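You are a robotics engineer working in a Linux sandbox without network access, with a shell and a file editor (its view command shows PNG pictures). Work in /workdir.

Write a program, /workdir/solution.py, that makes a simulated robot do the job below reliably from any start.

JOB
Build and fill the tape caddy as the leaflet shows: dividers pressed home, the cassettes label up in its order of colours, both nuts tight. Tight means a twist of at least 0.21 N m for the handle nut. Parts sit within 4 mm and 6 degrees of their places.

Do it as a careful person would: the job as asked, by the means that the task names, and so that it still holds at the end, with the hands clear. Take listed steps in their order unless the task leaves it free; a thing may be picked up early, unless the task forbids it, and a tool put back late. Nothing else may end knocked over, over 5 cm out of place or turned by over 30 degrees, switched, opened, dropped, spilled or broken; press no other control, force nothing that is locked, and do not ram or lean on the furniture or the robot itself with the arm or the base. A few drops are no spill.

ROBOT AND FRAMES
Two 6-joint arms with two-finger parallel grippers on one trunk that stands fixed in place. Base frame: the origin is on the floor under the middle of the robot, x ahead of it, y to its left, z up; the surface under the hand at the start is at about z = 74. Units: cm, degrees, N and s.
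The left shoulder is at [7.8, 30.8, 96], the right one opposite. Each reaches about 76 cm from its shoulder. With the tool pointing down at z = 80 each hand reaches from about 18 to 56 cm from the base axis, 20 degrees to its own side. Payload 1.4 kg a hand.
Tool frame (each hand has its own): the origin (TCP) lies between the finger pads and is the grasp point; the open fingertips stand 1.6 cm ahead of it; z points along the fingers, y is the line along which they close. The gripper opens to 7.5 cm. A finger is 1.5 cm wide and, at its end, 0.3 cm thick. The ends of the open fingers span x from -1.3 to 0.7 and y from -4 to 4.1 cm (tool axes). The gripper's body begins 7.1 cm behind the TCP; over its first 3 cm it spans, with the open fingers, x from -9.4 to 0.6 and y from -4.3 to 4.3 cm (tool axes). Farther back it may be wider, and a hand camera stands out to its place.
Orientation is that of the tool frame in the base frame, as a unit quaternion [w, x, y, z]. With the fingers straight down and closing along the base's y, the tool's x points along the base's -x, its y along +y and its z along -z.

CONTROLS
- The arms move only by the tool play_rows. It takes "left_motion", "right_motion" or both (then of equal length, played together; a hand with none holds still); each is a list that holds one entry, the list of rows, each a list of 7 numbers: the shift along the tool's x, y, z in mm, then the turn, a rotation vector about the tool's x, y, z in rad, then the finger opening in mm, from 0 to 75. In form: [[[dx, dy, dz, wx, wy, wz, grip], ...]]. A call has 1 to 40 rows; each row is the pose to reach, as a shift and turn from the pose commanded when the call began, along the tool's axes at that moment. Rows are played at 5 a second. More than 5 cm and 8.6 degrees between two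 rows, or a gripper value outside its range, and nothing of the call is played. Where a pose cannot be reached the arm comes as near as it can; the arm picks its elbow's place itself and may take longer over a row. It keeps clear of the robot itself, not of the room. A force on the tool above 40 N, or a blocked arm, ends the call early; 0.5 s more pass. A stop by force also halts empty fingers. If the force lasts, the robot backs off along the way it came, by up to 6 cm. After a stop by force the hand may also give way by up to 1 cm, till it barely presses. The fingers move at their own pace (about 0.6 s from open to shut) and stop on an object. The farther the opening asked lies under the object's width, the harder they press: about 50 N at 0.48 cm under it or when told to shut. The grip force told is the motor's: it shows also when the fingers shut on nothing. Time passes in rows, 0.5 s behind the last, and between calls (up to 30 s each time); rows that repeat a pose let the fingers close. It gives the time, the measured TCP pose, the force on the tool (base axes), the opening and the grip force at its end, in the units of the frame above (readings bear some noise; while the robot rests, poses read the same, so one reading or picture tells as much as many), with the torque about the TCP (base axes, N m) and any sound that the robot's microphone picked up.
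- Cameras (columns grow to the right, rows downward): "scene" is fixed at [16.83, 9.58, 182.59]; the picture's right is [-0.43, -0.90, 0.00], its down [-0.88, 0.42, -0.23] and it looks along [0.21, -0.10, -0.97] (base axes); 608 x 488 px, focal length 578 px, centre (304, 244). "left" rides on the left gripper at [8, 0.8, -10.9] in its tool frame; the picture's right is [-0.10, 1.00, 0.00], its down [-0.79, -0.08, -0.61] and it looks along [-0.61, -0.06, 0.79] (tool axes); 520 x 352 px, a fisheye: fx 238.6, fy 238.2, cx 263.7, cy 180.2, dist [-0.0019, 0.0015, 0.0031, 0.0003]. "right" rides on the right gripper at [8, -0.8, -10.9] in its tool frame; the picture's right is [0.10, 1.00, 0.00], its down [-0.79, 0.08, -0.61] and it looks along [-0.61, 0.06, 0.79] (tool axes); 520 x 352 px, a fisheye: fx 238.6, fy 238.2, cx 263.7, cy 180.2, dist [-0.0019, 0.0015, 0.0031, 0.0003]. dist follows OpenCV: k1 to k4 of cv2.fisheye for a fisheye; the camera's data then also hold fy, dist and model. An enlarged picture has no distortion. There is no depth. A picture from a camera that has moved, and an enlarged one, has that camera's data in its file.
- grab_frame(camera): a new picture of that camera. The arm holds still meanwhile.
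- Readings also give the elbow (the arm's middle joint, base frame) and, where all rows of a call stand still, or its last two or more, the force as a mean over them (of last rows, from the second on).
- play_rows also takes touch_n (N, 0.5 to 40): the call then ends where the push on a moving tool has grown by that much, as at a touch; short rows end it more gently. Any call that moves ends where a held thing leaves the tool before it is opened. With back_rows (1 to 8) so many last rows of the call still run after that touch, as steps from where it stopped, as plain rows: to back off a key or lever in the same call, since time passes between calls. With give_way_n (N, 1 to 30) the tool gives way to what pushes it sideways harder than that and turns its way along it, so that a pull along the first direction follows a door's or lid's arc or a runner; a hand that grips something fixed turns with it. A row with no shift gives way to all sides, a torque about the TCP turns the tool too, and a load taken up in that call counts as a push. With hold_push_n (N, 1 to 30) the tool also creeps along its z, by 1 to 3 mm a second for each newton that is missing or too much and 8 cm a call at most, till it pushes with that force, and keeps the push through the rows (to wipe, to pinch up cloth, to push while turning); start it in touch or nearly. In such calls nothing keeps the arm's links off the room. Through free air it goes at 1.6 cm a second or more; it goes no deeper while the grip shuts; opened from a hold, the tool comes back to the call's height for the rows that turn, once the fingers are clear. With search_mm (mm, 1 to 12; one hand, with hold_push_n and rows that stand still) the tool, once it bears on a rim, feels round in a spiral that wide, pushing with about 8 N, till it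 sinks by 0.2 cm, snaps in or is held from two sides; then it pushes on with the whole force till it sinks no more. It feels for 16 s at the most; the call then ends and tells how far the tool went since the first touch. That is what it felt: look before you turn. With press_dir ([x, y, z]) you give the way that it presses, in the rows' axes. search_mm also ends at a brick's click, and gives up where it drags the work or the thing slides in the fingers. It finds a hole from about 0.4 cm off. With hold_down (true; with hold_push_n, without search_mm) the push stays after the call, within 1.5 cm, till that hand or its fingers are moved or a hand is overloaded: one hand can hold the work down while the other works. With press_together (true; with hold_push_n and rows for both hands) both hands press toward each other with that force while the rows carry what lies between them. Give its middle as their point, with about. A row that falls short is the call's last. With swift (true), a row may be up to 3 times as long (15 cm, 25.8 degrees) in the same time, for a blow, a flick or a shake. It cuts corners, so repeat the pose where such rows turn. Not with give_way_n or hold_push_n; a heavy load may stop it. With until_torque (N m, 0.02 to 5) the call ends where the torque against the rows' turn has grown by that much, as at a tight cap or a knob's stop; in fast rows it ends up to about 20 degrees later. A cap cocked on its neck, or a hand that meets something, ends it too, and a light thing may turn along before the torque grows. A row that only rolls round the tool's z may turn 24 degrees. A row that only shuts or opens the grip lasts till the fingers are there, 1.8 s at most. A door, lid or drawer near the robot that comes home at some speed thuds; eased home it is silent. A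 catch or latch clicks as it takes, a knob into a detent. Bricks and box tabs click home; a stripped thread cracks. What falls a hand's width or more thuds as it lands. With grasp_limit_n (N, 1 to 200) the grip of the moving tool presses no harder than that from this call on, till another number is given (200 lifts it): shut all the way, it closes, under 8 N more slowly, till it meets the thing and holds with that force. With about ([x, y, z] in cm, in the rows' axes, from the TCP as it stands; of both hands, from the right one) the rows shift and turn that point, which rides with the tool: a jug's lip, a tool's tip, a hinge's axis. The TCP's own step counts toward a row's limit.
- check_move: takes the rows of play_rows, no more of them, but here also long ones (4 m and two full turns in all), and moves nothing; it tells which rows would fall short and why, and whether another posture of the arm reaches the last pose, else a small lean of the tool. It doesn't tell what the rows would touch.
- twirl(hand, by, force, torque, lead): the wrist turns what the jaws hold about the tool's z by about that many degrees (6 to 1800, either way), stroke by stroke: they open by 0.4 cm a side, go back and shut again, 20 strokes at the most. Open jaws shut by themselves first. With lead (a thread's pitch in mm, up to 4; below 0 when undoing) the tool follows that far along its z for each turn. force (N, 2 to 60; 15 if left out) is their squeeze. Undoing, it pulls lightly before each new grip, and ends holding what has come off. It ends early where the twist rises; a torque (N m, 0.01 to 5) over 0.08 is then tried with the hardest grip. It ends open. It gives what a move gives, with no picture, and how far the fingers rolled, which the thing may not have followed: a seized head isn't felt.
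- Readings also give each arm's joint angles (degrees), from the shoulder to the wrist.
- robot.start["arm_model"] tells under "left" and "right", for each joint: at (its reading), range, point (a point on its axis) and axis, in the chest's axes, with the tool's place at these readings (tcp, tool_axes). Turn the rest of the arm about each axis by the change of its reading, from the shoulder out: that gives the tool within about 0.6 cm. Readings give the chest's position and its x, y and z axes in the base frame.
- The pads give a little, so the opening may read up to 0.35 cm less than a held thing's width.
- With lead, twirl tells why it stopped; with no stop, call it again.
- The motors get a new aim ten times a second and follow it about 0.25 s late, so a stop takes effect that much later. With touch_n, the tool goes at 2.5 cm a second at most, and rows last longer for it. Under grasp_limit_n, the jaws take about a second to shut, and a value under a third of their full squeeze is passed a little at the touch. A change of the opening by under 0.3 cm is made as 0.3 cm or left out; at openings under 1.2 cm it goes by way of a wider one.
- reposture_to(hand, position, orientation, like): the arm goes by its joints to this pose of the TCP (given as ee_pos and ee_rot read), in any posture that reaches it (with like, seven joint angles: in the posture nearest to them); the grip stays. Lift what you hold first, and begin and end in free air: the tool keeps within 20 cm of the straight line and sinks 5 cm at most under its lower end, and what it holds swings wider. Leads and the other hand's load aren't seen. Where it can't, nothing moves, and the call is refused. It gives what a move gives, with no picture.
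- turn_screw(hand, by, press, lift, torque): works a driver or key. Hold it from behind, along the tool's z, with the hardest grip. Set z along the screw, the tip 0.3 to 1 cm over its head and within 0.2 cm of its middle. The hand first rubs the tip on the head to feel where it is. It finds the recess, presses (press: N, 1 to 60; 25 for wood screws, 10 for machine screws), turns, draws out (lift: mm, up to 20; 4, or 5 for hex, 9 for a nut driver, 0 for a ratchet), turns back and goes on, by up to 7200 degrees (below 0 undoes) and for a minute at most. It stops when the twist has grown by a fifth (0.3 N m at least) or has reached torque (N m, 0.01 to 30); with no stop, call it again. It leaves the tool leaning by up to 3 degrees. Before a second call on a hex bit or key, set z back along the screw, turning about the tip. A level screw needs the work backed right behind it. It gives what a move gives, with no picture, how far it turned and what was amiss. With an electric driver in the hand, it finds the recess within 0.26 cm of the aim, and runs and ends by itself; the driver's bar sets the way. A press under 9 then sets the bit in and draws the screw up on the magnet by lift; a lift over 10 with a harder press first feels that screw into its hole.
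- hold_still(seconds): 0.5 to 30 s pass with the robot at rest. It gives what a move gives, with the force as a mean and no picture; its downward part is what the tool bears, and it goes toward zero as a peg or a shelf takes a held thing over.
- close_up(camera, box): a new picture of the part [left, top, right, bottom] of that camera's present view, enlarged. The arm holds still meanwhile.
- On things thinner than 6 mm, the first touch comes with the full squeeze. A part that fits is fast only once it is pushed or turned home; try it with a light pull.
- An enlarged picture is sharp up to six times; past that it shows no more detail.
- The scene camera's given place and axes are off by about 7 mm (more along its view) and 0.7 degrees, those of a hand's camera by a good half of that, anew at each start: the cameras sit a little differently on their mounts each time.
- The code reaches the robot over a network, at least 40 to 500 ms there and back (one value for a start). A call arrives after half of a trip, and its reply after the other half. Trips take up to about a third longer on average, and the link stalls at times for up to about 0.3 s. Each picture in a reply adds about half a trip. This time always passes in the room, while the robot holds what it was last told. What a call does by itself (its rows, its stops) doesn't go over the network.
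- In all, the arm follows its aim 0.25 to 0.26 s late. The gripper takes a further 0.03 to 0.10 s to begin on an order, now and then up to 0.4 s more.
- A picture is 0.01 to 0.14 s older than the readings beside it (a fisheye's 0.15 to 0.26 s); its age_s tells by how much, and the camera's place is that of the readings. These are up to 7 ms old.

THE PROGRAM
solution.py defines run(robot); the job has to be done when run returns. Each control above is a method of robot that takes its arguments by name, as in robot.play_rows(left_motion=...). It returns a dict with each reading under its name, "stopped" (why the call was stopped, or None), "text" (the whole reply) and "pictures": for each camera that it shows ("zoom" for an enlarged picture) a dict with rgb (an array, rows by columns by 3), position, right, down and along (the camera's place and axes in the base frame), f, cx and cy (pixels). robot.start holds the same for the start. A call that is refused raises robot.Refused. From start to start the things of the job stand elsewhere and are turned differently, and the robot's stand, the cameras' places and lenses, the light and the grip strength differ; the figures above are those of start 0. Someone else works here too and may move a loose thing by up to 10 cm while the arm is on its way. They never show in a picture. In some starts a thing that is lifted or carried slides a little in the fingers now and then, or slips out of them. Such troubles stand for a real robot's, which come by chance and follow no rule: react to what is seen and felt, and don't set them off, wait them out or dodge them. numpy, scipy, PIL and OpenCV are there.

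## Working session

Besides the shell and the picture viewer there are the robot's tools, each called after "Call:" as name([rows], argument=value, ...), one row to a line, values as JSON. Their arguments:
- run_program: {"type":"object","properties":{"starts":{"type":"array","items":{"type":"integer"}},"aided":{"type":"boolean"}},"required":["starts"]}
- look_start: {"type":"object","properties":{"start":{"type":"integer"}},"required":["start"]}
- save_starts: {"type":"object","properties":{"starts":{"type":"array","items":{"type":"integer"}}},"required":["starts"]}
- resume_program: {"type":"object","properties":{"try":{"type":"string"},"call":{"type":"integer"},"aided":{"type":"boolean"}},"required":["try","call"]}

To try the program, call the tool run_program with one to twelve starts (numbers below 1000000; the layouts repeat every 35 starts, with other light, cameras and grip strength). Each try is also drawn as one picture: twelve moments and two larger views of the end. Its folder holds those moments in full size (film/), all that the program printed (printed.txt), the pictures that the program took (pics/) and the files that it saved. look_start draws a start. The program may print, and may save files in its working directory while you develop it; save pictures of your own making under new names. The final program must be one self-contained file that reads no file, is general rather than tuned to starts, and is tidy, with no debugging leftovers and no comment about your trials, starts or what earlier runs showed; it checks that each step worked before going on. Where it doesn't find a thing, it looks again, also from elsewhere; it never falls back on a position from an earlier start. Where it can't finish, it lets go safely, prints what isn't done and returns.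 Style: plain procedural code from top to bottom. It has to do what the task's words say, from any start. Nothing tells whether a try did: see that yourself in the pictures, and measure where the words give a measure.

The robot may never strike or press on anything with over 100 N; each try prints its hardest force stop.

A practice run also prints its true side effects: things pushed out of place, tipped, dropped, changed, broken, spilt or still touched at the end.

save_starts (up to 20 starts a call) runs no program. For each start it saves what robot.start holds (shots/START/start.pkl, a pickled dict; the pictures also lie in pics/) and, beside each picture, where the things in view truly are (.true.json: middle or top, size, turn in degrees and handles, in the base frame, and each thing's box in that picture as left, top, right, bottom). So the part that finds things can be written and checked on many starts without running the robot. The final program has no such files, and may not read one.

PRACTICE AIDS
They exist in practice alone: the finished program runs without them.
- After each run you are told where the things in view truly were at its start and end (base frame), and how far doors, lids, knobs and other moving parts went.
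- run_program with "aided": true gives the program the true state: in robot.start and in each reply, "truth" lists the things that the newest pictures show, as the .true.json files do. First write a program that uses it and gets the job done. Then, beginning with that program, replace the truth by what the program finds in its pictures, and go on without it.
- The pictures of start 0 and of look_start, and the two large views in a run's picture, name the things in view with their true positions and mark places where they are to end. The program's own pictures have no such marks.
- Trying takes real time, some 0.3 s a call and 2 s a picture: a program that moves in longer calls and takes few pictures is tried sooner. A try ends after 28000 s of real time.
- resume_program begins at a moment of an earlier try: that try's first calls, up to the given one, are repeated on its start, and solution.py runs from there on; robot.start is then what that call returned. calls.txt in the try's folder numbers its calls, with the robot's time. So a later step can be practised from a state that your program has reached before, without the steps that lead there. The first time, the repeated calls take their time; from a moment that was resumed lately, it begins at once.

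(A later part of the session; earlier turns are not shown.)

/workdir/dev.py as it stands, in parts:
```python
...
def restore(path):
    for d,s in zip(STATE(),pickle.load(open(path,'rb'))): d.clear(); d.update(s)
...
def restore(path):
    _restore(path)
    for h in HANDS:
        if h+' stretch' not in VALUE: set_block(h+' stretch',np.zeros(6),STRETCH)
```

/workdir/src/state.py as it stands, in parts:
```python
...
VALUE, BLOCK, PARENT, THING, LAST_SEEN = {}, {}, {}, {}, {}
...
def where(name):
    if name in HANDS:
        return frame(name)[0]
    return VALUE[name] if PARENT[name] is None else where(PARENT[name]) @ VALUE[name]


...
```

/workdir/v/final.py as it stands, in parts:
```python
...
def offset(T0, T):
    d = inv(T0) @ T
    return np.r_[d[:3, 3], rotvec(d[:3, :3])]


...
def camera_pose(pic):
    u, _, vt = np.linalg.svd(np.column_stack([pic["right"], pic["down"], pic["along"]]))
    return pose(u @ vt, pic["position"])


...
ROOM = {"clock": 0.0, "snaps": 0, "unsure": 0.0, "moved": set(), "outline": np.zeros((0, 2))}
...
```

```bash
cd /workdir && cat src/survey.py
```

```text
# ---------------------------------------------------------------- the survey

DIVIDERS = ["divider %d" % k for k in range(1, 7)]
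UPRIGHTS, NUTS = ["upright 1", "upright 2"], ["nut 1", "nut 2"]
LOOSE = ["leaflet", "base", "rack", "handle", "bottle"] + UPRIGHTS + DIVIDERS + NUTS


def find_missing(camera, names, by_shape=False):
    """Look for those of the things whose place is unknown."""
    if any(name not in THING for name in names):
        pic, failed = snapshot(camera), set()
        for name in names if map_table(pic) else []:
            if name not in THING and name.split()[0] not in failed and not find_in(pic, name, by_shape):
                failed.add(name.split()[0])
        keep(pic, list(THING))


def step_aside(hand):
    """Swing an arm to where it hides least of the table from the scene camera."""
    x, y = np.meshgrid(np.arange(27, 70, 3.0), np.arange(-50, 52, 3.0))
    P = np.column_stack([x.ravel(), y.ravel(), np.full(x.size, TABLE + 1)])
    eye, now = where("scene camera")[:3, 3], ARM[hand]["joints"]
    q = np.radians(RANDOM.uniform([-125, -35, 85, 60, 90, 0], [-20, 15, 130, 80, 90, 0], (60, 6)))
    swing_out = PARK + np.multiply.outer(np.linspace(0.1, 1, 10), q - PARK)
    q = q[(posture_gap(hand, swing_out, obstacles()).min(0) > 2.5) & (tool_at(hand, q)[:, 2, 2] < -0.8)]
    cost = travel(now, q) / 3000
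    for k, posture in enumerate(q):
        ARM[hand]["joints"] = posture
        cost[k] += np.mean(cast(eye, unit(P - eye), arm_solids(hand))[1] >= 0)
    ARM[hand]["joints"] = now
    return any(go(hand, posture) for posture in q[np.argsort(cost)[:3]])


def nearer_hand(point):
    return HANDS[int(point[1] < 0)]


def unlike(sights):
    """A cost for lines of sight that are near earlier ones."""
    return lambda sight: sum(3 * np.exp(-np.sum((sight - earlier) ** 2, 1) / 0.3) for earlier in sights)


def sight_line(hand, point):
    return unit(point - where(hand + " camera")[:3, 3])


def view_from_above(hand, point, sights):
    patch = point + np.array([(x, y, 0) for x in (-7, 0, 7) for y in (-7, 0, 7)])
    there = take_view(hand, patch, (26, 36), liking=unlike(sights), hidden=list(THING), slopes=(40, 88))
    sights.append(sight_line(hand, point))
    return there


def confirm(name, camera):
    """Look at a part that was just found from another side too, and drop the find if it doesn't hold."""
    sights = [sight_line(camera, where(name)[:3, 3])]
    for hand in sorted(HANDS, key=lambda hand: hand != nearer_hand(where(name)[:3, 3])):
        if not ARM[hand]["held"] and take_view(hand, corners_of(name), (20, 32), liking=unlike(sights), hidden=[name]):
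            verdict = look(hand, [name], border=40, ends=True)[name]
            log("confirm", name, verdict)
            if verdict is False:
                del THING[name]
            elif name in COLOURS and np.linalg.norm(relative("rack", name)[0][:3, 3] - RACK_SLOTS, axis=1).min() < 0.8:
                attach(name, "rack")
            if verdict is not None:
                break


def search(names):
    """Look for things with every camera, from more and more places; for a lost part, first where it was last
    seen. Tells whether all were found."""
    before, near, sights = ROOM["unsure"], LAST_SEEN.get(names[0]), []
    ROOM["unsure"] = max(before, 11.0)
    spots = [np.array([x, y, TABLE]) for x in (58, 34) for y in (0, 25, -25, 45, -45)]
    if near is None:
        spots = [None] + spots[:3] + [None] + spots[3:] + [None] + spots[::-1]
    else:
        spots.sort(key=lambda spot: np.linalg.norm(spot - near))
        spots = [near, near, None] * 2 + spots + [near] * 3
    for k, spot in enumerate(spots):
        if all(name in THING for name in names):
            break
        if spot is None:
            camera = "scene"
            for hand in HANDS * (k > 2):
                step_aside(hand)
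        else:
            camera = nearer_hand(spot) if k % 2 == 0 or abs(spot[1]) > 15 else other(nearer_hand(spot))
            camera = other(camera) if ARM[camera]["held"] else camera
            if not view_from_above(camera, spot, sights if spot is near else []):
                continue
        missing, by_shape = [name for name in names if name not in THING], k > 4 and k % 3 != 1
        find_missing(camera, missing, by_shape)
        for name in missing:
            if name in THING and (by_shape or near is not None or name == "leaflet"):
                confirm(name, camera)
    ROOM["unsure"] = before
    return all(name in THING for name in names)


def relocate(name):
    """Find the base or the rack, with all that rides on it, wherever it was pushed to. A first view that fits
    another place nearly as well doesn't count."""
    old, extra, sights, ROOM["unsure"] = VALUE[name], slack(name, 2.0, 8), [], 17.0
    for k, camera in enumerate(("scene", "scene") + HANDS * 2 + ("scene",)):
        span = range(-8, 9, 4) if k < 6 else range(-24, 25, 4)
        steps = [(shift([x, y, 0]), a * DEG) for x in span for y in span for a in (-20, 0, 20)]
        for hand in HANDS * (k in (1, 6)):
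            step_aside(hand)
        if camera in HANDS and not view_from_above(camera, old[:3, 3] * [1, 1, 0] + TABLE * UP, sights):
            continue
        pic, fits = snapshot(camera, corners_of(name), 200 if camera in HANDS else 65), []
        for step, angle in steps:
            VALUE[name] = step @ about(old[:3, 3], angle) @ old
            fits.append((fit_thing(pic, name, extra), VALUE[name]))
        marks = np.array([fit["share"] * min(fit["count"] / 60, 1) for fit, _ in fits])
        places = np.array([moved(T, fit["change"])[:3, 3] for fit, T in fits])
        rival = marks[np.linalg.norm(places - places[marks.argmax()], axis=1) > 0.8].max(initial=0)
        log("RELOCATE", name, camera, k, marks.max(), rival, places[marks.argmax()] - old[:3, 3])
        if marks.max() > max(0.62 if k < 6 or name == "base" else 0.45, (rival + 0.08) * (k in (0, 2))):
            fit, VALUE[name] = fits[np.argmax(marks)]
            loosen(name, extra)
            believe(fit)
            keep(pic, [name])
            ROOM["unsure"] = 0.0
            ROOM["moved"].discard(name)
            THING[name]["in sight"] = camera == "scene"
            return
        VALUE[name] = old
    raise LookupError("the %s is nowhere to be seen" % name)


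def calibrate(hand):
    """Learn an arm's true geometry by looking at the base from several sides."""
    pics, sights, good = [], [], 0
    for _ in range(9):
        if good == 5 or not take_view(hand, corners_of("base"), (32, 42) if good < 2 else (24, 36),
                                      liking=unlike(sights), hidden=["base"]):
            continue
        sights.append(sight_line(hand, where("base")[:3, 3]))
        pics.append(snapshot(hand))
        fit = fit_thing(pics[-1], "base")
        if fit["share"] < 0.6:
            wider = [fit_thing(pics[-1], "base", variances(cm, 2 * cm)) for cm in (1.0, 2.5)]
            fit = max(fit, *wider, key=lambda f: f["share"])
        log("calibrate", hand, fit["share"], fit["count"], fit["surprise"], fit["change"] * [1, 1, 1, 57, 57, 57])
        if fit["share"] > 0.5:
            believe(fit)
            good += 1
        keep(pics[-1], ["base"])
    return bool(pics) and calibrate_mount(hand, pics) and good >= 3


def read_colours(pic, spots, hidden):
    """The colours at seven groups of points, each colour once, or None if the picture leaves doubt."""
    P = apply(inv(where(pic["camera"] + " camera")), spots)
    uv, dist = project(pic, P), np.linalg.norm(P, axis=-1)
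    depth = cast(0 * UP, unit(P).reshape(-1, 3), surroundings(pic, [hidden]))[0].reshape(dist.shape)
    seen, tone = in_view(pic, uv, 3) & (depth > dist - 0.5), pick_pixels(tones(pic), uv)
    if seen.sum(1).min() < 3:
        return None
    distance = np.array([[np.median(np.linalg.norm((t[s] - TONE[c][0]) / TONE[c][1] * [1, 1, 0.5], axis=1))
                          for c in COLOURS] for t, s in zip(tone, seen)])
    order = linear_sum_assignment(distance)[1]
    log("colours", hidden, [COLOURS[k] for k in order], distance[range(7), order], np.sort(distance)[:, 1])
    sure = (distance.argmin(1) == order).all() and distance[range(7), order].max() < 2.5
    return [COLOURS[k] for k in order] if sure else None


def colours_on(name, spots):
    """Read a row of colours on a thing, with the scene camera or else from nearer."""
    for camera in ("scene",) + HANDS * 5:
        if not search([name]):
            break
        flat = apply(where(name), spots.reshape(-1, 3))
        if camera in HANDS and not take_view(camera, flat[::5], (22, 42), hidden=[name],
                                             slopes=(20, 60) if name == "leaflet" else (55, 88)):
            continue
        pic = snapshot(camera, flat, 25)
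        verdict = track(pic, name)
        found = verdict and read_colours(pic, apply(where(name), spots), name)
        keep(pic, [name])
        if found:
            return found
        if verdict is False:
            try:
                relocate(name)
            except LookupError:
                del THING[name]
    return None


def survey():
    """Find all things, calibrate both arms and read the colours. Gives the leaflet's order, or None."""
    ROOM.update(lens=LINK["robot"].start["pictures"]["scene"], unsure=11.0)
    map_table(adopt(ROOM["lens"], "scene"))
    for hand in HANDS:
        step_aside(hand)
    find_missing("scene", LOOSE)
    outline = ROOM["outline"]
    if not search(["base"]) or not all(calibrate(hand) or calibrate(hand) for hand in HANDS):
        return None
    ROOM["outline"] = outline  # What the hand cameras added before their calibration is too rough to keep.
    if not search(["leaflet"]):
        return None
    search(LOOSE)
    patch = np.array([(x, side * y, 0) for x in (-0.3, 0, 0.3) for y in (3.8, 4.3, 4.8) for side in (-1, 1)])
    drawn = np.array([[x, 0, 0] + patch for x in SEATS_AT["cassette"]])
    order = colours_on("leaflet", PANEL + 0.518 * drawn[..., [2, 0, 1]] * [1, -1, 1])
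    racked = "rack" in THING and colours_on("rack", np.array([slot + 3.45 * UP + patch for slot in RACK_SLOTS]))
    for colour, slot in zip(racked or (), RACK_SLOTS):
        add_thing(colour, shift(slot), variances([0.1, 0.15, 0.03], [0.1, 1.0, 0.7]), "rack")
        THING[colour]["oriented"], THING["rack"]["shape"] = 0.7, THING["rack"]["shape"][:1]
    ROOM["unsure"] = 0.0
    return order if racked else None
```

```bash
cd /workdir && cat src/look.py; grep -n "^def track" -B1 -A45 src/track.py; for r in $(ls runs | grep -E "^0(42|43|52|54|55)"); do echo -n "$r:$(grep -m1 'calibrate left' runs/$r/log.txt | cut -d' ' -f1,2) nr=$(grep -c 'NO ROUTE' runs/$r/log.txt) b=$(grep 'marks base' runs/$r/log.txt | tail -1 | cut -d' ' -f1,2) | "; done
```

```text
# ---------------------------------------------------------------- looking

def log(*words):
    pass


def keep(*words):
    pass


def dump(*words):
    pass


def checkpoint(*words):
    pass


def adopt(pic, camera):
    """Tie a new picture to the filter; a hand camera's place tells that arm's joint readings."""
    if camera in HANDS:
        note_joints(camera, inverse(camera, camera_pose(pic) @ inv(ARM[camera]["mount"]))[0])
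    return dict(pic, camera=camera)


def surroundings(pic, without=()):
    """All known solids near a picture's field of view, in the camera's frame."""
    view = inv(where(pic["camera"] + " camera"))
    pic["up"] = view[:3, 2]
    solids = [pair for hand in HANDS for pair in arm_solids(hand, hand != pic["camera"])]
    for name, thing in THING.items():
        if name not in without:
            solids += spread_out(thing["shape"], where(name))
    h, w = pic["rgb"].shape[:2]
    corners = rays(pic, np.array([[0, 0], [w, 0], [0, h], [w, h]], float))
    axis = unit(corners.mean(0))
    opening = np.arccos((corners @ axis).min())
    near = []
    for T, s in solids:
        T = view @ T
        dist = np.linalg.norm(T[:3, 3])
        if dist < s["reach"] or np.arccos(T[:3, 3] @ axis / dist) < opening + np.arcsin(s["reach"] / dist) + 0.1:
            near.append((T, s))
    return near


def picture_noise(name, T):
    """What one picture cannot tell about a thing's pose: mostly its distance, and more so for a small thing."""
    size = 2 * THING[name]["shape"][0]["reach"]
    sight = inv(T)[:3, 3]
    cov = variances(0.008, 0.03 + 1.2 / size)
    cov[:3, :3] += np.outer(sight, sight) * (0.015 / size) ** 2
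    return cov


def riders(name):
    return [n for n in THING if PARENT[n] == name]


def fit_thing(pic, name, extra=None):
    """Match a thing in a picture near where the filter expects it, without yet believing the result.
    With extra uncertainty, what rides on the thing is matched along with it."""
    T0, H, cov = relative(pic["camera"] + " camera", name)
    cov, family = cov + picture_noise(name, T0), [] if extra is None else riders(name)
    before, others = cov if extra is None else cov + extra, surroundings(pic, [name] + family)
    shape = THING[name]["shape"] + [dict(s, T=T) for n in family for T, s in spread_out(THING[n]["shape"], VALUE[n])]
    T, after, share, count = match(pic, T0, before, lambda T, step: edge_samples(pic, T, shape, others, step))
    change = offset(T0, T)
    return dict(H=H, before=before, after=after, change=change, share=share, count=count, extra=extra,
                surprise=change @ np.linalg.solve(cov, change))


def believe(fit):
    update_filter(fit["H"], fit["before"], fit["change"], fit["after"])


def corners_of(name):
    thing = THING[name]
    signs = np.array(np.meshgrid([-1, 1], [-1, 1], [-1, 1])).reshape(3, -1).T
    return apply(where(name), np.vstack([apply(T, signs * half) for T, half in thing["blocks"]]))


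def snapshot(camera, points=None, border=8):
    """A new picture: the camera's whole view, or an enlarged one of the part that holds the points."""
    robot = LINK["robot"]
    if points is not None:
        lens = ARM[camera]["lens"] if camera in HANDS else ROOM["lens"]
        h, w = lens["rgb"].shape[:2]
        P = apply(inv(where(camera + " camera")), points)
        uv = project(lens, P[P[:, 2] > 1])
        if len(uv):
            low, high = np.clip(uv.min(0) - border, 0, [w, h]), np.clip(uv.max(0) + border, 0, [w, h])
            middle, half = (low + high) / 2, np.maximum((high - low) / 2, w / 13)
            frame_box = np.clip(np.r_[middle - half, middle + half], 0, [w, h, w, h]).astype(int)
            if (high - low).min() > 4 and half.max() < (150 if camera in HANDS else 280):
                return adopt(robot.close_up(camera=camera, box=frame_box.tolist())["pictures"]["zoom"], camera)
    return adopt(robot.grab_frame(camera=camera)["pictures"][camera], camera)


FINGER_OUTER = [(0.6, y, z) for y, z in ((4.18, 0.6), (4.29, 0), (4.43, -0.8),
                                         (4.69, -1.6), (5.11, -2.6), (5.94, -4.6))]
FINGER_INNER = [(x, 3.75, z) for x, z in ((-4.33, -3.8), (-3.72, -3), (-3.07, -2), (-2.44, -1), (-1.85, 0))]
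FINGER_TIP = [(0.6, 3.86, 1.54), (0.6, 3.88, 1.54)]


def calibrate_mount(hand, pics):
    """Find where the camera sits from the open fingers' outline in the mean of several pictures."""
    pic = {key: pics[0][key] for key in ("f", "fy", "cx", "cy", "dist")}
    pic["rgb"] = np.mean([p["rgb"] for p in pics], 0)
    X, tangent, edge = [], [], []
    for s in (-1, 1):
        for chain in (FINGER_OUTER, FINGER_INNER, FINGER_TIP):
            for a, b in zip(np.array(chain) * [1, s, 1], np.array(chain[1:]) * [1, s, 1]):
                X += [a + (b - a) * k for k in (0.17, 0.5, 0.83)]
                tangent += [s * unit(b - a)] * 3
                edge += [len(edge)] * 3

    def sample(T, _):
        P = apply(T, X)
        along = unit(project(pic, apply(T, np.array(X) + 0.01 * np.array(tangent))) - project(pic, P))
        return dict(X=np.array(X), across=along[:, ::-1] * [1, -1], change=np.full((len(X), 3), 3 ** -0.5),
                    known=np.ones(len(X), bool), edge=np.array(edge), dist=np.linalg.norm(P, axis=1))

    T0, H, cov = relative(hand + " camera", hand)
    cov = cov + variances(0.04, 0.6)
    T, after, share, _ = match(pic, T0, cov, sample)
    log("mount", hand, share, T[:3, 3], T0[:3, 3])
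    if share > 0.6:
        update_filter(H, cov, offset(T0, T), after)
    return share > 0.6


def share_seen(hand, C, points, hidden=()):
    """The share of the points that the hand's camera would see from the pose C."""
    mount, held = VALUE[hand + " camera"], ARM[hand]["held"]
    own = spread_out(hand_shape(round(ARM[hand]["grip"] / 10 if held is None else ARM[hand]["gap"], 1)), inv(mount))
    own += spread_out(THING[held]["shape"][:1], inv(mount) @ VALUE[held]) if held else []
    solids = arm_solids(other(hand)) + [pair for name, thing in THING.items() if name not in (*hidden, held)
                                        for pair in spread_out(thing["shape"][:1], where(name))]
    P = apply(inv(C), points)
    seen = in_view(ARM[hand]["lens"], project(ARM[hand]["lens"], P), 12) & (cast(0 * UP, unit(P), own)[1] < 0)
    return np.mean(seen & (cast(C[:3, 3], unit(points - C[:3, 3]), solids)[0] > np.linalg.norm(P, axis=1) - 0.4))


def find_view(hand, points, distances, liking=None, hidden=(), slopes=(28, 85)):
    """A posture from which the hand's camera sees the points well, or None. liking(sight) adds a cost."""
    rng, n = RANDOM, 5000
    target = (points.min(0) + points.max(0)) / 2
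    az, slope = rng.uniform(0, 2 * np.pi, n), rng.uniform(*slopes, n) * DEG
    sight = -np.column_stack([np.cos(slope) * np.cos(az), np.cos(slope) * np.sin(az), np.sin(slope)])
    right = unit(np.cross(sight, rng.standard_normal((n, 3))))
    aim = Rotation.from_rotvec(np.column_stack([rng.uniform(-24, -8, n), rng.uniform(-10, 10, n), np.zeros(n)]) * DEG)
    C = pose(np.stack([right, np.cross(sight, right), sight], -1) @ aim.as_matrix(),
             target - sight * rng.uniform(*distances, (n, 1)))
    q, room = solve(hand, C @ inv(VALUE[hand + " camera"]))
    cost = travel(ARM[hand]["joints"], q) / 60 + (liking(sight) if liking else 0) + 0.1 * np.maximum(12 - room, 0)
    order = np.flatnonzero(room > 4)
    order = order[np.argsort(cost[order])][:400]
    order = order[posture_gap(hand, q[order], obstacles()) > 2.5] if len(order) else order
    best = (np.inf, None)
    for k in order[:50]:
        if cost[k] > best[0]:
            break
        seen = share_seen(hand, C[k], points, hidden)
        if cost[k] + 6 * (1 - seen) < best[0] and seen > 0.3:
            best = (cost[k] + 6 * (1 - seen), q[k])
    return best[1]


def take_view(hand, points, distances, **options):
    """Bring a hand's camera to where it sees the points; the other arm makes way if need be. Tells whether it did."""
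    for retry in (False, True):
        if not retry or park(other(hand)):
            q = find_view(hand, points, distances, **options)
            if q is not None and reach(hand, q):
                return True
    return False


# Where on an end face its mark lies, and two places beside the mark.
MARKED = dict(divider=(DOWEL, 1.0, 2.55), upright=(DOWEL, 1.0, 2.55), cassette=(2.7, 3.9, 4.7))


def read_ends(pic, name):
    """Find which face of a divider or an upright has the dowel holes, and make that its bottom, or which face of
    a cassette has the label, and make that its top. A clearer view overrules an earlier one."""
    kind = THING[name]["kind"]
    if kind not in MARKED or PARENT[name] == "base":
        return
    T, solids, labelled = relative(pic["camera"] + " camera", name)[0], surroundings(pic, [name]), kind == "cassette"
    for side in (-1, 1):
        P = apply(T, [[(dx, s * y + dy, side * SIZE[kind][2] / 2) for dx in (-0.1, 0, 0.1) for dy in (-0.1, 0, 0.1)]
                      for y in MARKED[kind] for s in (-1, 1)])
        dist, uv = np.linalg.norm(P, axis=-1), project(pic, P)
        facing = -side * unit(P[0, 4]) @ T[:3, 2]
        seen = in_view(pic, uv[:, 4], 4) & (cast(0 * UP, unit(P[:, 4]), solids)[0] > dist[:, 4] - 0.3)
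        if facing < 0.5 or facing * pic["f"] / dist.mean() < 10:
            continue
        rgb = pick_pixels(smooth(pic, 0.8), uv).mean(1)
        light = 1 / (rgb.min(1) + 10) if labelled else rgb.sum(1)
        ratios = [2 * light[k] / (light[k + 2] + light[k + 4]) for k in (0, 1) if seen[k::2].all()]
        marked = bool(ratios) and max(ratios) < 0.75
        plain = bool(ratios) and min(ratios) > 0.92
        if plain and labelled:
            plain = likeness(pick_pixels(tones(pic), uv[seen]), name).mean() > 0.3
        clarity = facing * len(ratios) * (1.5 if marked else plain)
        log("holes", name, side, facing, np.array(ratios), marked, plain, THING[name].get("oriented"))
        if clarity > THING[name].get("oriented", 0.7):
            if marked == ((side > 0) != labelled):
                log("FLIP", name)
                turn_block(name, FLIP)
            THING[name]["oriented"] = min(clarity, 1.4)
            return


def read_nut(pic, name):
    """Turn a nut's pose over if the picture shows its collar on the other side."""
    plain = fit_thing(pic, name)
    if PARENT[name] != "base" and plain["share"] < 0.75 and plain["count"] > 35:
        shares = []
        for _ in range(2):
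            shares.append(fit_thing(pic, name, slack(name, 0.4, 4))["share"])
            turn_block(name, FLIP)
        log("nut sides", name, np.array(shares))
        if shares[1] > max(shares[0] + 0.15, 0.65):
            log("FLIP", name)
            turn_block(name, FLIP)


def slack(name, cm, degrees):
    """The covariance, in its own axes, with which a thing may have slid in the fingers or on the table."""
    if PARENT[name] not in HANDS:
        return level_cov(where(name), cm, degrees)
    A = adjoint(inv(VALUE[name]))
    return A @ variances([cm, 0.02 * cm, cm], [0.1 * degrees, degrees, 0.1 * degrees]) @ A.T


def vanished(pic, name):
    """Whether the bare table shows where a thing should be."""
    P = apply(relative(pic["camera"] + " camera", name)[0], skin(THING[name]["kind"])[0])
    P = P + 0.25 * (P.mean(0) - P)
    uv, depth = project(pic, P), cast(0 * UP, unit(P), surroundings(pic, [name]))[0]
    seen = (P[:, 2] > 2) & in_view(pic, uv, 4) & (depth > np.linalg.norm(P, axis=1))
    return seen.mean() > 0.4 and np.mean(likeness(pick_pixels(tones(pic), uv[seen]), "table") > 0.5) > 0.4


def leap(A, B):
    """How far apart two poses of a held part lie, whichever way up; from 1 on it is more than a slight slide."""
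    return min(np.abs(offset(T, B) / np.repeat([0.7, 0.08], 3)).max() for T in (A, A @ FLIP))


def credible(pic, name, fit):
    """Whether a match from a wider search is to be believed. That a held part has left both its last pose and the
    one in which it was gripped takes a clear view from a hand."""
    fair, clear = fit["share"] > 0.6 and fit["count"] > 15, (fit["share"] - 0.76) * fit["count"] > 6.5
    if PARENT[name] not in HANDS:
        return fair
    slight = any(leap(T, moved(VALUE[name], fit["change"])) < 1 for T in (VALUE[name], THING[name]["gripped"]))
    return pic["camera"] in HANDS and (clear or fair and slight)


def track(pic, name):
    """Update a thing from a picture, searching wider if it isn't quite where it was expected.
    Gives True if it was found, False if it is not there and None if the picture can't tell."""
    fit = near = fit_thing(pic, name)
    good = 0.68 if name in FIXTURES else 0.78
    if fit["count"] < 12:
        return False if vanished(pic, name) else None
    for cm, degrees in ((0.4, 4), (1.3, 12)):
        strained = fit["surprise"] > 30 and fit["extra"] is None
        if (fit["share"] < good or strained) and PARENT[name] != "base":
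            wider = fit_thing(pic, name, slack(name, cm, degrees))
            gain = (wider["share"] - 0.3) * wider["count"] - (fit["share"] - 0.3) * fit["count"]
            if credible(pic, name, wider) and gain > (-1 if strained else 5 + 0.1 * fit["count"]):
                fit = wider
    log("track", pic["camera"], name, "share", fit["share"], fit["count"], "surprise", fit["surprise"],
        fit["change"] * [1, 1, 1, 57, 57, 57], "" if fit["extra"] is None else "WIDE")
    jumped = fit["extra"] is not None and fit["surprise"] > 150
    plain = fit["count"] > 27 and (pic["camera"] in HANDS or THING[name].get("in sight"))
    if name in FIXTURES and (jumped or plain and fit["share"] < 0.55):
        return False
    if fit["share"] < 0.5:
        return False if plain and fit["share"] < 0.4 or vanished(pic, name) else None
    if pic["camera"] == "scene":
        THING[name]["in sight"] = True
    if name in FIXTURES and fit["surprise"] < 20 and near["surprise"] < 30 and near["share"] > 0.5:
        fit = near
    if fit["extra"] is not None:
        loosen(name, fit["extra"])
    believe(fit)
    return True


def look(camera, names, points=None, border=10, neighbours=False, ends=False):
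    """Take a picture of the things and update them, and if asked all others in it. Gives track's verdicts."""
    pic = snapshot(camera, np.vstack([corners_of(name) for name in names]) if points is None else points, border)
    dump(pic, names)
    for name in names:
        if ends and THING[name]["kind"] == "nut":
            read_nut(pic, name)
    verdicts = {name: track(pic, name) for name in names}
    view = inv(where(camera + " camera"))
    for name in [n for n in THING if neighbours and n not in names and n != "leaflet"]:
        P = apply(view, where(name)[:3, 3])
        if P[2] > 3 and np.linalg.norm(P) < 42 and in_view(pic, project(pic, P), 5):
            verdicts[name] = track(pic, name)
    for name in verdicts:
        if ends and verdicts[name]:
            read_ends(pic, name)
    keep(pic, list(verdicts))
    return verdicts
042_start114:[19 28s nr=3 b=[5 6s | 042_start115:[20 24s nr=0 b=[5 8s | 042_start120:[19 21s nr=0 b=[5 5s | 042_start121:[19 25s nr=1 b=[5 8s | 042_start122:[19 27s nr=0 b=[5 6s | 042_start123:[20 23s nr=1 b=[5 6s | 042_start124:[22 25s nr=0 b=[5 6s | 042_start140:[22 24s nr=0 b=[5 6s | 042_start141:[22 24s nr=0 b=[5 6s | 042_start142:[20 23s nr=0 b=[5 6s | 042_start143:[20 26s nr=0 b=[5 8s | 042_start144:[20 26s nr=1 b=[5 7s | 043_start20:[19 25s nr=0 b=[5 9s | 043_start21:[18 26s nr=1 b=[5 9s | 043_start22:[33 32s nr=0 b=[31 6s | 043_start23:[19 27s nr=0 b=[5 9s | 043_start24:[20 22s nr=0 b=[5 6s | 043_start25:[22 30s nr=0 b=[5 6s | 043_start26:[10 20s nr=0 b=[8 16s | 043_start27:[21 33s nr=0 b=[5 7s | 043_start28:[20 29s nr=0 b=[5 7s | 043_start29:[20 25s nr=1 b=[5 7s | 043_start30:[20 33s nr=1 b=[5 8s | 043_start31:[20 27s nr=3 b=[5 9s | 052_start1020:[11 19s nr=0 b=[9 14s | 052_start20:[19 25s nr=0 b=[5 9s | 052_start23:[19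 26s nr=1 b=[5 9s | 052_start26:[10 20s nr=0 b=[8 16s | 052_start32:[19 29s nr=1 b=[5 8s | 052_start33:[16 21s nr=0 b=[5 6s | 052_start34:[19 24s nr=0 b=[5 6s | 052_start45:[9 16s nr=2 b=[7 11s | 052_start55:[20 28s nr=3 b=[5 8s | 052_start58:[20 27s nr=0 b=[5 6s | 052_start60:[20 22s nr=2 b=[5 6s | 052_start64:[20 23s nr=1 b=[5 7s | 054_start56:[20 25s nr=0 b=[5 7s | 054_start57:[18 26s nr=1 b=[5 7s | 054_start59:[20 26s nr=1 b=[5 7s | 054_start62:[20 25s nr=0 b=[5 9s | 054_start63:[20 26s nr=0 b=[5 6s | 054_start65:[20 28s nr=1 b=[5 8s | 054_start66:[20 29s nr=0 b=[5 9s | 054_start67:[20 23s nr=0 b=[5 6s | 054_start68:[21 26s nr=2 b=[5 7s | 054_start69:[21 22s nr=0 b=[5 6s | 054_start90:[21 25s nr=0 b=[6 6s | 054_start96:[21 30s nr=0 b=[5 6s | 055_start100:[20 32s nr=34 b=[5 6s | 055_start104:[24 32s nr=0 b=[5 6s | 055_start125:[19 29s nr=1 b=[5 6s | 055_start177:[12 16s nr=0 b=[5 5s | 055_start91:[20 33s nr=0 b=[5 7s | 055_start92:[22 29s nr=2 b=[5 7s | 055_start93:[19 30s nr=1 b=[5 7s | 055_start94:[18 22s nr=1 b=[5 5s | 055_start95:[19 22s nr=0 b=[5 6s | 055_start97:[21 24s nr=6 b=[19 19s | 055_start98:[27 35s nr=1 b=[25 30s | 055_start99:[21 24s nr=0 b=[5 6s | 
```

```bash
cd /workdir && export OMP_NUM_THREADS=1 OPENBLAS_NUM_THREADS=1 && ls runs/055_start97/*.pkl | head -3; cat > e.py <<'E'
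from dev import *
import glob
for r in sorted(glob.glob('runs/055_*'))+sorted(glob.glob('runs/054_*')):
    f=sorted(glob.glob(r+'/state*.pkl'))[0]; restore(f)
    N=camera_pose(ROOM['lens']); d=offset(N,where('scene camera'))
    print(r,d*[1,1,1,57,57,57],N[:3,3],where('base')[:3,3],where('leaflet')[:3,3],where('leaflet')[:3,2],THING['base'].get('in sight'))
E
python e.py; cat src/state.py | sed -n 1,140p; grep -n "^def find_in" -A62 src/find.py
```

```text
runs/055_start97/rec.pkl
runs/055_start97/state0064.pkl
runs/055_start97/state0196.pkl
runs/055_start100 [-0.261 -0.087  0.138  0.029  0.421 -0.037] [ 22.96  -6.25 187.64] [49.545  1.272 74.   ] [81.692 -6.592 87.614] [0.496 0.1   0.863] True
runs/055_start104 [ 0.017 -0.496  0.044  0.29  -0.427 -0.341] [ 32.82  -7.98 189.97] [68.92  -1.352 74.   ] [ 88.483 -12.366  87.686] [0.506 0.018 0.862] True
runs/055_start125 [ 0.004 -0.323 -0.614 -0.898  0.745  0.141] [ 17.09  43.18 167.83] [59.245 -4.056 74.   ] [86.243  3.679 87.578] [ 0.482 -0.117  0.868] True
runs/055_start177 [-0.232 -0.124 -0.193 -0.071 -0.067  0.137] [-47.66 -86.16 202.53] [62.699 17.285 74.   ] [89.714  7.428 87.474] [ 0.504 -0.04   0.863] True
runs/055_start91 [-0.334  0.112  0.401  0.306 -0.456 -0.55 ] [ 23.62 -56.1  159.85] [48.007  3.538 74.   ] [74.206 16.081 87.532] [0.499 0.024 0.866] True
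runs/055_start92 [ 0.265 -0.215  0.097 -0.072 -0.418  0.435] [  1.8   43.4  214.24] [45.563  7.522 74.   ] [72.289  7.985 87.499] [ 0.496 -0.002  0.868] True
runs/055_start93 [-0.082  0.213  0.57  -0.073 -0.193 -0.358] [ 33.96  61.42 170.14] [55.099  4.435 74.   ] [88.335  2.956 87.406] [ 0.497 -0.073  0.865] True
runs/055_start94 [ 0.541 -0.297 -0.615 -0.41   0.202  0.184] [-14.62 -93.04 226.84] [45.35  -0.388 74.   ] [77.069  7.436 87.341] [0.496 0.003 0.868] True
runs/055_start95 [-0.203 -0.027 -0.158  0.353  0.165 -0.049] [  9.57 -76.79 193.25] [63.332  3.017 74.   ] [86.319 -3.74  87.344] [0.496 0.019 0.868] True
runs/055_start97 [-0.299 -1.384  2.064  0.255 -0.67  -0.316] [-13.91  55.93 142.04] [48.945 -4.831 74.   ] [82.159 -4.78  87.115] [0.493 0.009 0.87 ] False
runs/055_start98 [ 0.047 -0.45  -0.628 -0.797 -0.784 -0.009] [-26.87 -88.99 223.73] [49.657 -5.508 74.   ] [84.119 -7.207 87.227] [0.502 0.001 0.865] False
runs/055_start99 [-0.191 -0.128  0.59  -0.832 -0.231  0.123] [ 11.73 -50.21 211.8 ] [52.035 -6.471 74.   ] [83.555 -7.12  87.495] [ 0.502 -0.052  0.863] True
runs/054_start56 [-0.508  0.437  1.153 -0.122 -0.142 -0.471] [ -8.74 -67.75 182.54] [48.325  3.096 74.   ] [74.385 15.27  87.696] [0.504 0.024 0.863] True
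runs/054_start57 [ 0.183 -0.509 -0.073  0.338  0.082 -0.207] [-42.45 -65.75 226.68] [44.893  7.409 74.   ] [71.608  7.586 87.491] [ 0.504 -0.015  0.864] True
runs/054_start59 [ 0.348  0.521  0.783 -0.4   -0.234  0.352] [ -2.35 -70.9  195.83] [45.477 -1.291 74.   ] [77.328  6.307 87.181] [ 0.494 -0.002  0.869] True
runs/054_start62 [-0.073 -0.174 -0.953 -0.342  0.394 -0.492] [ -6.52 -73.05 144.49] [50.13  -5.317 74.   ] [84.058 -5.356 87.178] [0.5   0.003 0.866] True
runs/054_start63 [ 0.199  0.257 -1.113  1.153 -0.624  0.22 ] [ 15.77 -78.78 197.47] [49.755 -5.063 74.   ] [84.124 -6.707 87.293] [ 0.495 -0.005  0.869] True
runs/054_start65 [ 0.14   0.349  0.127 -0.164  0.403 -0.335] [ -7.77 -72.77 188.98] [49.941  0.913 74.   ] [82.109 -7.495 87.318] [0.483 0.083 0.871] True
runs/054_start66 [ 0.081 -0.135  0.081  0.215  0.129 -0.442] [-22.49 -79.63 181.09] [51.684 -0.731 74.   ] [ 72.288 -12.633  87.276] [0.489 0.055 0.871] True
runs/054_start67 [-0.163 -0.205 -0.147 -0.408 -0.459 -0.029] [ 12.64  -8.04 220.48] [45.799  6.884 74.   ] [81.57  -8.961 87.693] [0.506 0.06  0.861] True
runs/054_start68 [-0.144 -0.044  0.053 -0.103  0.089  0.193] [ 11.01  63.93 162.58] [49.135  7.084 74.   ] [82.854 -2.353 87.473] [ 0.502 -0.044  0.864] True
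runs/054_start69 [ 0.068  0.616  1.874 -0.307 -0.118  0.487] [ 29.55 -16.96 193.  ] [69.827 -2.565 74.001] [ 89.745 -14.166  86.767] [0.5   0.01  0.866] True
runs/054_start90 [-0.686 -0.342 -0.152 -0.121  0.18  -0.587] [-22.37 -69.94 126.37] [59.285 -2.79  74.   ] [84.956  5.293 87.492] [ 0.48  -0.122  0.869] True
runs/054_start96 [-0.025  0.687  0.75  -0.021 -0.416  0.418] [ 26.28   9.94 182.72] [49.161 -6.271 74.   ] [80.852 -4.979 87.474] [0.492 0.103 0.865] True


# ---------------------------------------------------------------- the filter: calibration and poses

VALUE, BLOCK, PARENT, THING, LAST_SEEN = {}, {}, {}, {}, {}
FILTER = {"cov": np.zeros((0, 0))}


def variances(cm, degrees):
    return np.diag(np.r_[np.broadcast_to(cm, 3), np.broadcast_to(degrees, 3) * DEG] ** 2)


def set_block(name, value, cov, parent=None):
    """Start or restart six states of the filter: a pose in its parent's frame, or one number for each joint."""
    if name not in BLOCK:
        BLOCK[name] = slice(len(FILTER["cov"]), len(FILTER["cov"]) + 6)
        FILTER["cov"] = np.pad(FILTER["cov"], (0, 6))
    own, P = BLOCK[name], FILTER["cov"]
    P[own, :] = P[:, own] = 0
    P[own, own] = cov
    VALUE[name], PARENT[name] = value, parent


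def loosen(name, cov):
    FILTER["cov"][BLOCK[name], BLOCK[name]] += cov


def level_cov(T, cm, degrees, lean=0.03):
    """The uncertainty, in its own axes, of a thing that rests on a level surface."""
    A = adjoint(pose(T[:3, :3].T, 0 * UP))
    return A @ variances([cm, cm, 0.1 * lean], [lean, lean, degrees]) @ A.T


PLAY = np.array([0.08, 0.06, 0.06, 0.15, 0.12, 0.2]) * DEG
STRETCH = variances([1.4, 0.7, 0.5], [0.4, 0.5, 1.0])


def start_filter(start):
    load_arms(start)
    set_block("scene camera", camera_pose(start["pictures"]["scene"]), variances([0.6, 0.6, 1.0], 0.6))
    for hand in HANDS:
        a, tool = ARM[hand], read_pose(start, hand)
        a.update(mount=inv(tool) @ camera_pose(start["pictures"][hand]), lens=start["pictures"][hand], command=tool,
                 joints=inverse(hand, tool)[0], gap=start[hand + "_finger_gap"], grip=75.0, held=None,
                 adrift=False, leaning=False, claims=[], force=np.zeros(3), unrest=[2.0])
        set_block(hand + " foot", shift(a["foot"]), variances(0.7, [0.6, 0.9, 0.2]))
        set_block(hand + " zero", np.zeros(6), variances(np.array([0.8, 0.8, 0.8]) * DEG, 2.2))
        set_block(hand + " sag", np.array([0, 0.04, 0.02, 0.55, 0.7, 0.5]) * DEG,
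                  variances(np.array([0.01, 0.05, 0.08]) * DEG, [0.3, 0.3, 0.5]))
        set_block(hand + " play", np.zeros(6), np.diag(PLAY ** 2))
        set_block(hand + " stretch", np.zeros(6), STRETCH)
        set_block(hand + " camera", a["mount"], variances(0.3, 0.35), hand)


def stretch(hand, q):
    """How near the elbow is to straight, from 0 to 1. The error of the arm's readings changes with this."""
    return np.maximum(1 - (q[..., 2] - ARM[hand]["bend"]) / (48 * DEG), 0) ** 1.5


def note_joints(hand, q):
    """Take in new joint readings. What was known of a joint's play fades as the joint moves."""
    keep = np.exp(-np.abs(q - ARM[hand]["joints"]) / (3 * DEG))
    own, P = BLOCK[hand + " play"], FILTER["cov"]
    P[own, :] *= keep[:, None]
    P[:, own] *= keep
    P[own, own] += np.diag(PLAY ** 2 * (1 - keep ** 2))
    VALUE[hand + " play"] = VALUE[hand + " play"] * keep
    loosen(hand + " stretch", 0.1 * abs(stretch(hand, q) - stretch(hand, ARM[hand]["joints"])) * STRETCH)
    ARM[hand]["joints"] = q


def foot_error(hand, stretched=0.0):
    """The shift and turn of a whole arm against its readings."""
    d = np.multiply.outer(stretched, VALUE[hand + " stretch"])
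    R = Rotation.from_rotvec(d[..., 3:].reshape(-1, 3)).as_matrix().reshape(d.shape[:-1] + (3, 3))
    return VALUE[hand + " foot"] @ pose(R, d[..., :3]) @ shift(-ARM[hand]["foot"])


def joint_error(hand, q):
    return VALUE[hand + " zero"] + VALUE[hand + " sag"] * gravity_torques(hand, q) + VALUE[hand + " play"]


def frame(name):
    """The true pose of a hand, a camera or a thing, and how it moves with the filter's states."""
    if name is None:
        return np.eye(4), np.zeros((6, len(FILTER["cov"])))
    if name not in HANDS:
        T, J = frame(PARENT[name])
        T = T @ VALUE[name]
        J[:, BLOCK[name]] += adjoint(T)
        return T, J
    q, J = ARM[name]["joints"], frame(None)[1]
    T, points, axes = forward(name, q + joint_error(name, q))
    error = foot_error(name, stretch(name, q))
    screws = adjoint(error) @ np.vstack([np.cross(points, axes).T, axes.T])
    J[:, BLOCK[name + " zero"]] = J[:, BLOCK[name + " play"]] = screws
    J[:, BLOCK[name + " sag"]] = screws * gravity_torques(name, q)
    J[:, BLOCK[name + " foot"]] = adjoint(VALUE[name + " foot"])
    J[:, BLOCK[name + " stretch"]] = adjoint(VALUE[name + " foot"]) * stretch(name, q)
    return error @ T, J


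def where(name):
    if name in HANDS:
        return frame(name)[0]
    return VALUE[name] if PARENT[name] is None else where(PARENT[name]) @ VALUE[name]


def relative(a, b):
    """The pose of b as seen from a, its rates with the filter's states and its covariance in b's axes."""
    (Ta, Ja), (Tb, Jb) = frame(a), frame(b)
    H = adjoint(inv(Tb)) @ (Jb - Ja)
    return inv(Ta) @ Tb, H, H @ FILTER["cov"] @ H.T


def update_filter(H, before, change, after):
    """A measurement has changed a relative pose by change, and its covariance from before to after."""
    gain = np.linalg.solve(before, H @ FILTER["cov"]).T
    P = FILTER["cov"] - gain @ (before - after) @ gain.T
    FILTER["cov"] = (P + P.T) / 2
    step = gain @ change
    for name, own in BLOCK.items():
        VALUE[name] = moved(VALUE[name], step[own]) if VALUE[name].ndim == 2 else VALUE[name] + step[own]


def solve(hand, T):
    """Rough joint readings that bring the true tool to the poses T, and the room left to the limits."""
    zero = VALUE[hand + " zero"]
    q, room = map(np.array, inverse(hand, inv(foot_error(hand)) @ T, zero))
    far = (stretch(hand, q) > 0) & (room > -10)
    for _ in range(3 * far.any()):
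        q[far], room[far] = inverse(hand, inv(foot_error(hand, stretch(hand, q[far]))) @ T[far], zero)
    return q, room


def solve_exactly(hand, T):
    q = solve(hand, T)[0] + VALUE[hand + " zero"]
    return q - joint_error(hand, q - joint_error(hand, q))


276:def find_in(pic, name, by_shape=False):
277-    """Look for a thing in a picture and check each guess in an enlarged one. Tells whether it was found."""
278-    kind, colour, fallen, tried = kind_of(name), None if by_shape else name, name in LAST_SEEN, []
279-    least = dict(base=0.6, rack=0.6, leaflet=0.74 if pic["camera"] in HANDS else 0.52, bottle=0.58).get(
280-        kind, 0.62 if fallen else 0.7)
281-    found = guesses(pic, kind, colour, LAST_SEEN[name], 24, fallen=True) if fallen else []
282-    for T, lean in found + guesses(pic, kind, colour):
283-        if len(tried) == 4 or any(np.linalg.norm(T[:2, 3] - p) < 2.5 for p in tried):
284-            continue
285-        tried.append(T[:2, 3])
286-        suppose(pic, name, T, lean)
287-        corners, size = corners_of(name), THING.pop(name)["shape"][0]["reach"]
288-        close = snapshot(pic["camera"], corners, 25 if fallen else 10)
289-        options = guesses(close, kind, colour, T[:3, 3], size + 2, 1, fallen)[:5 if fallen else 2]
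290-        options += [(G @ (FLIP if kind == "nut" else spin(np.pi)), lean) for G, lean in options
291-                    if kind == "base" or kind == "nut" and fallen]
292-        options += [(G @ shift([x, 0, 0]), lean) for G, lean in options if kind == "rack" for x in (-1.5, 1.5, -3, 3)]
293-        marks = []
294-        for G, lean in options:
295-            suppose(close, name, G, lean)
296-            fit = fit_thing(close, name)
297-            rank = 0 if kind in FIXTURES else len(marks)
298-            marks.append(fit["share"] * min(fit["count"] / 25, 1) - 0.01 * lean - 0.02 * rank)
299-        log("marks", name, np.array(marks))
300-        if marks and max(marks) > least:
301-            suppose(close, name, *options[np.argmax(marks)])
302-            believe(fit_thing(close, name))
303-            read_ends(close, name)
304-            THING[name]["in sight"] = pic["camera"] == "scene"
305-            return True
306-        THING.pop(name, None)
307-    return False
```

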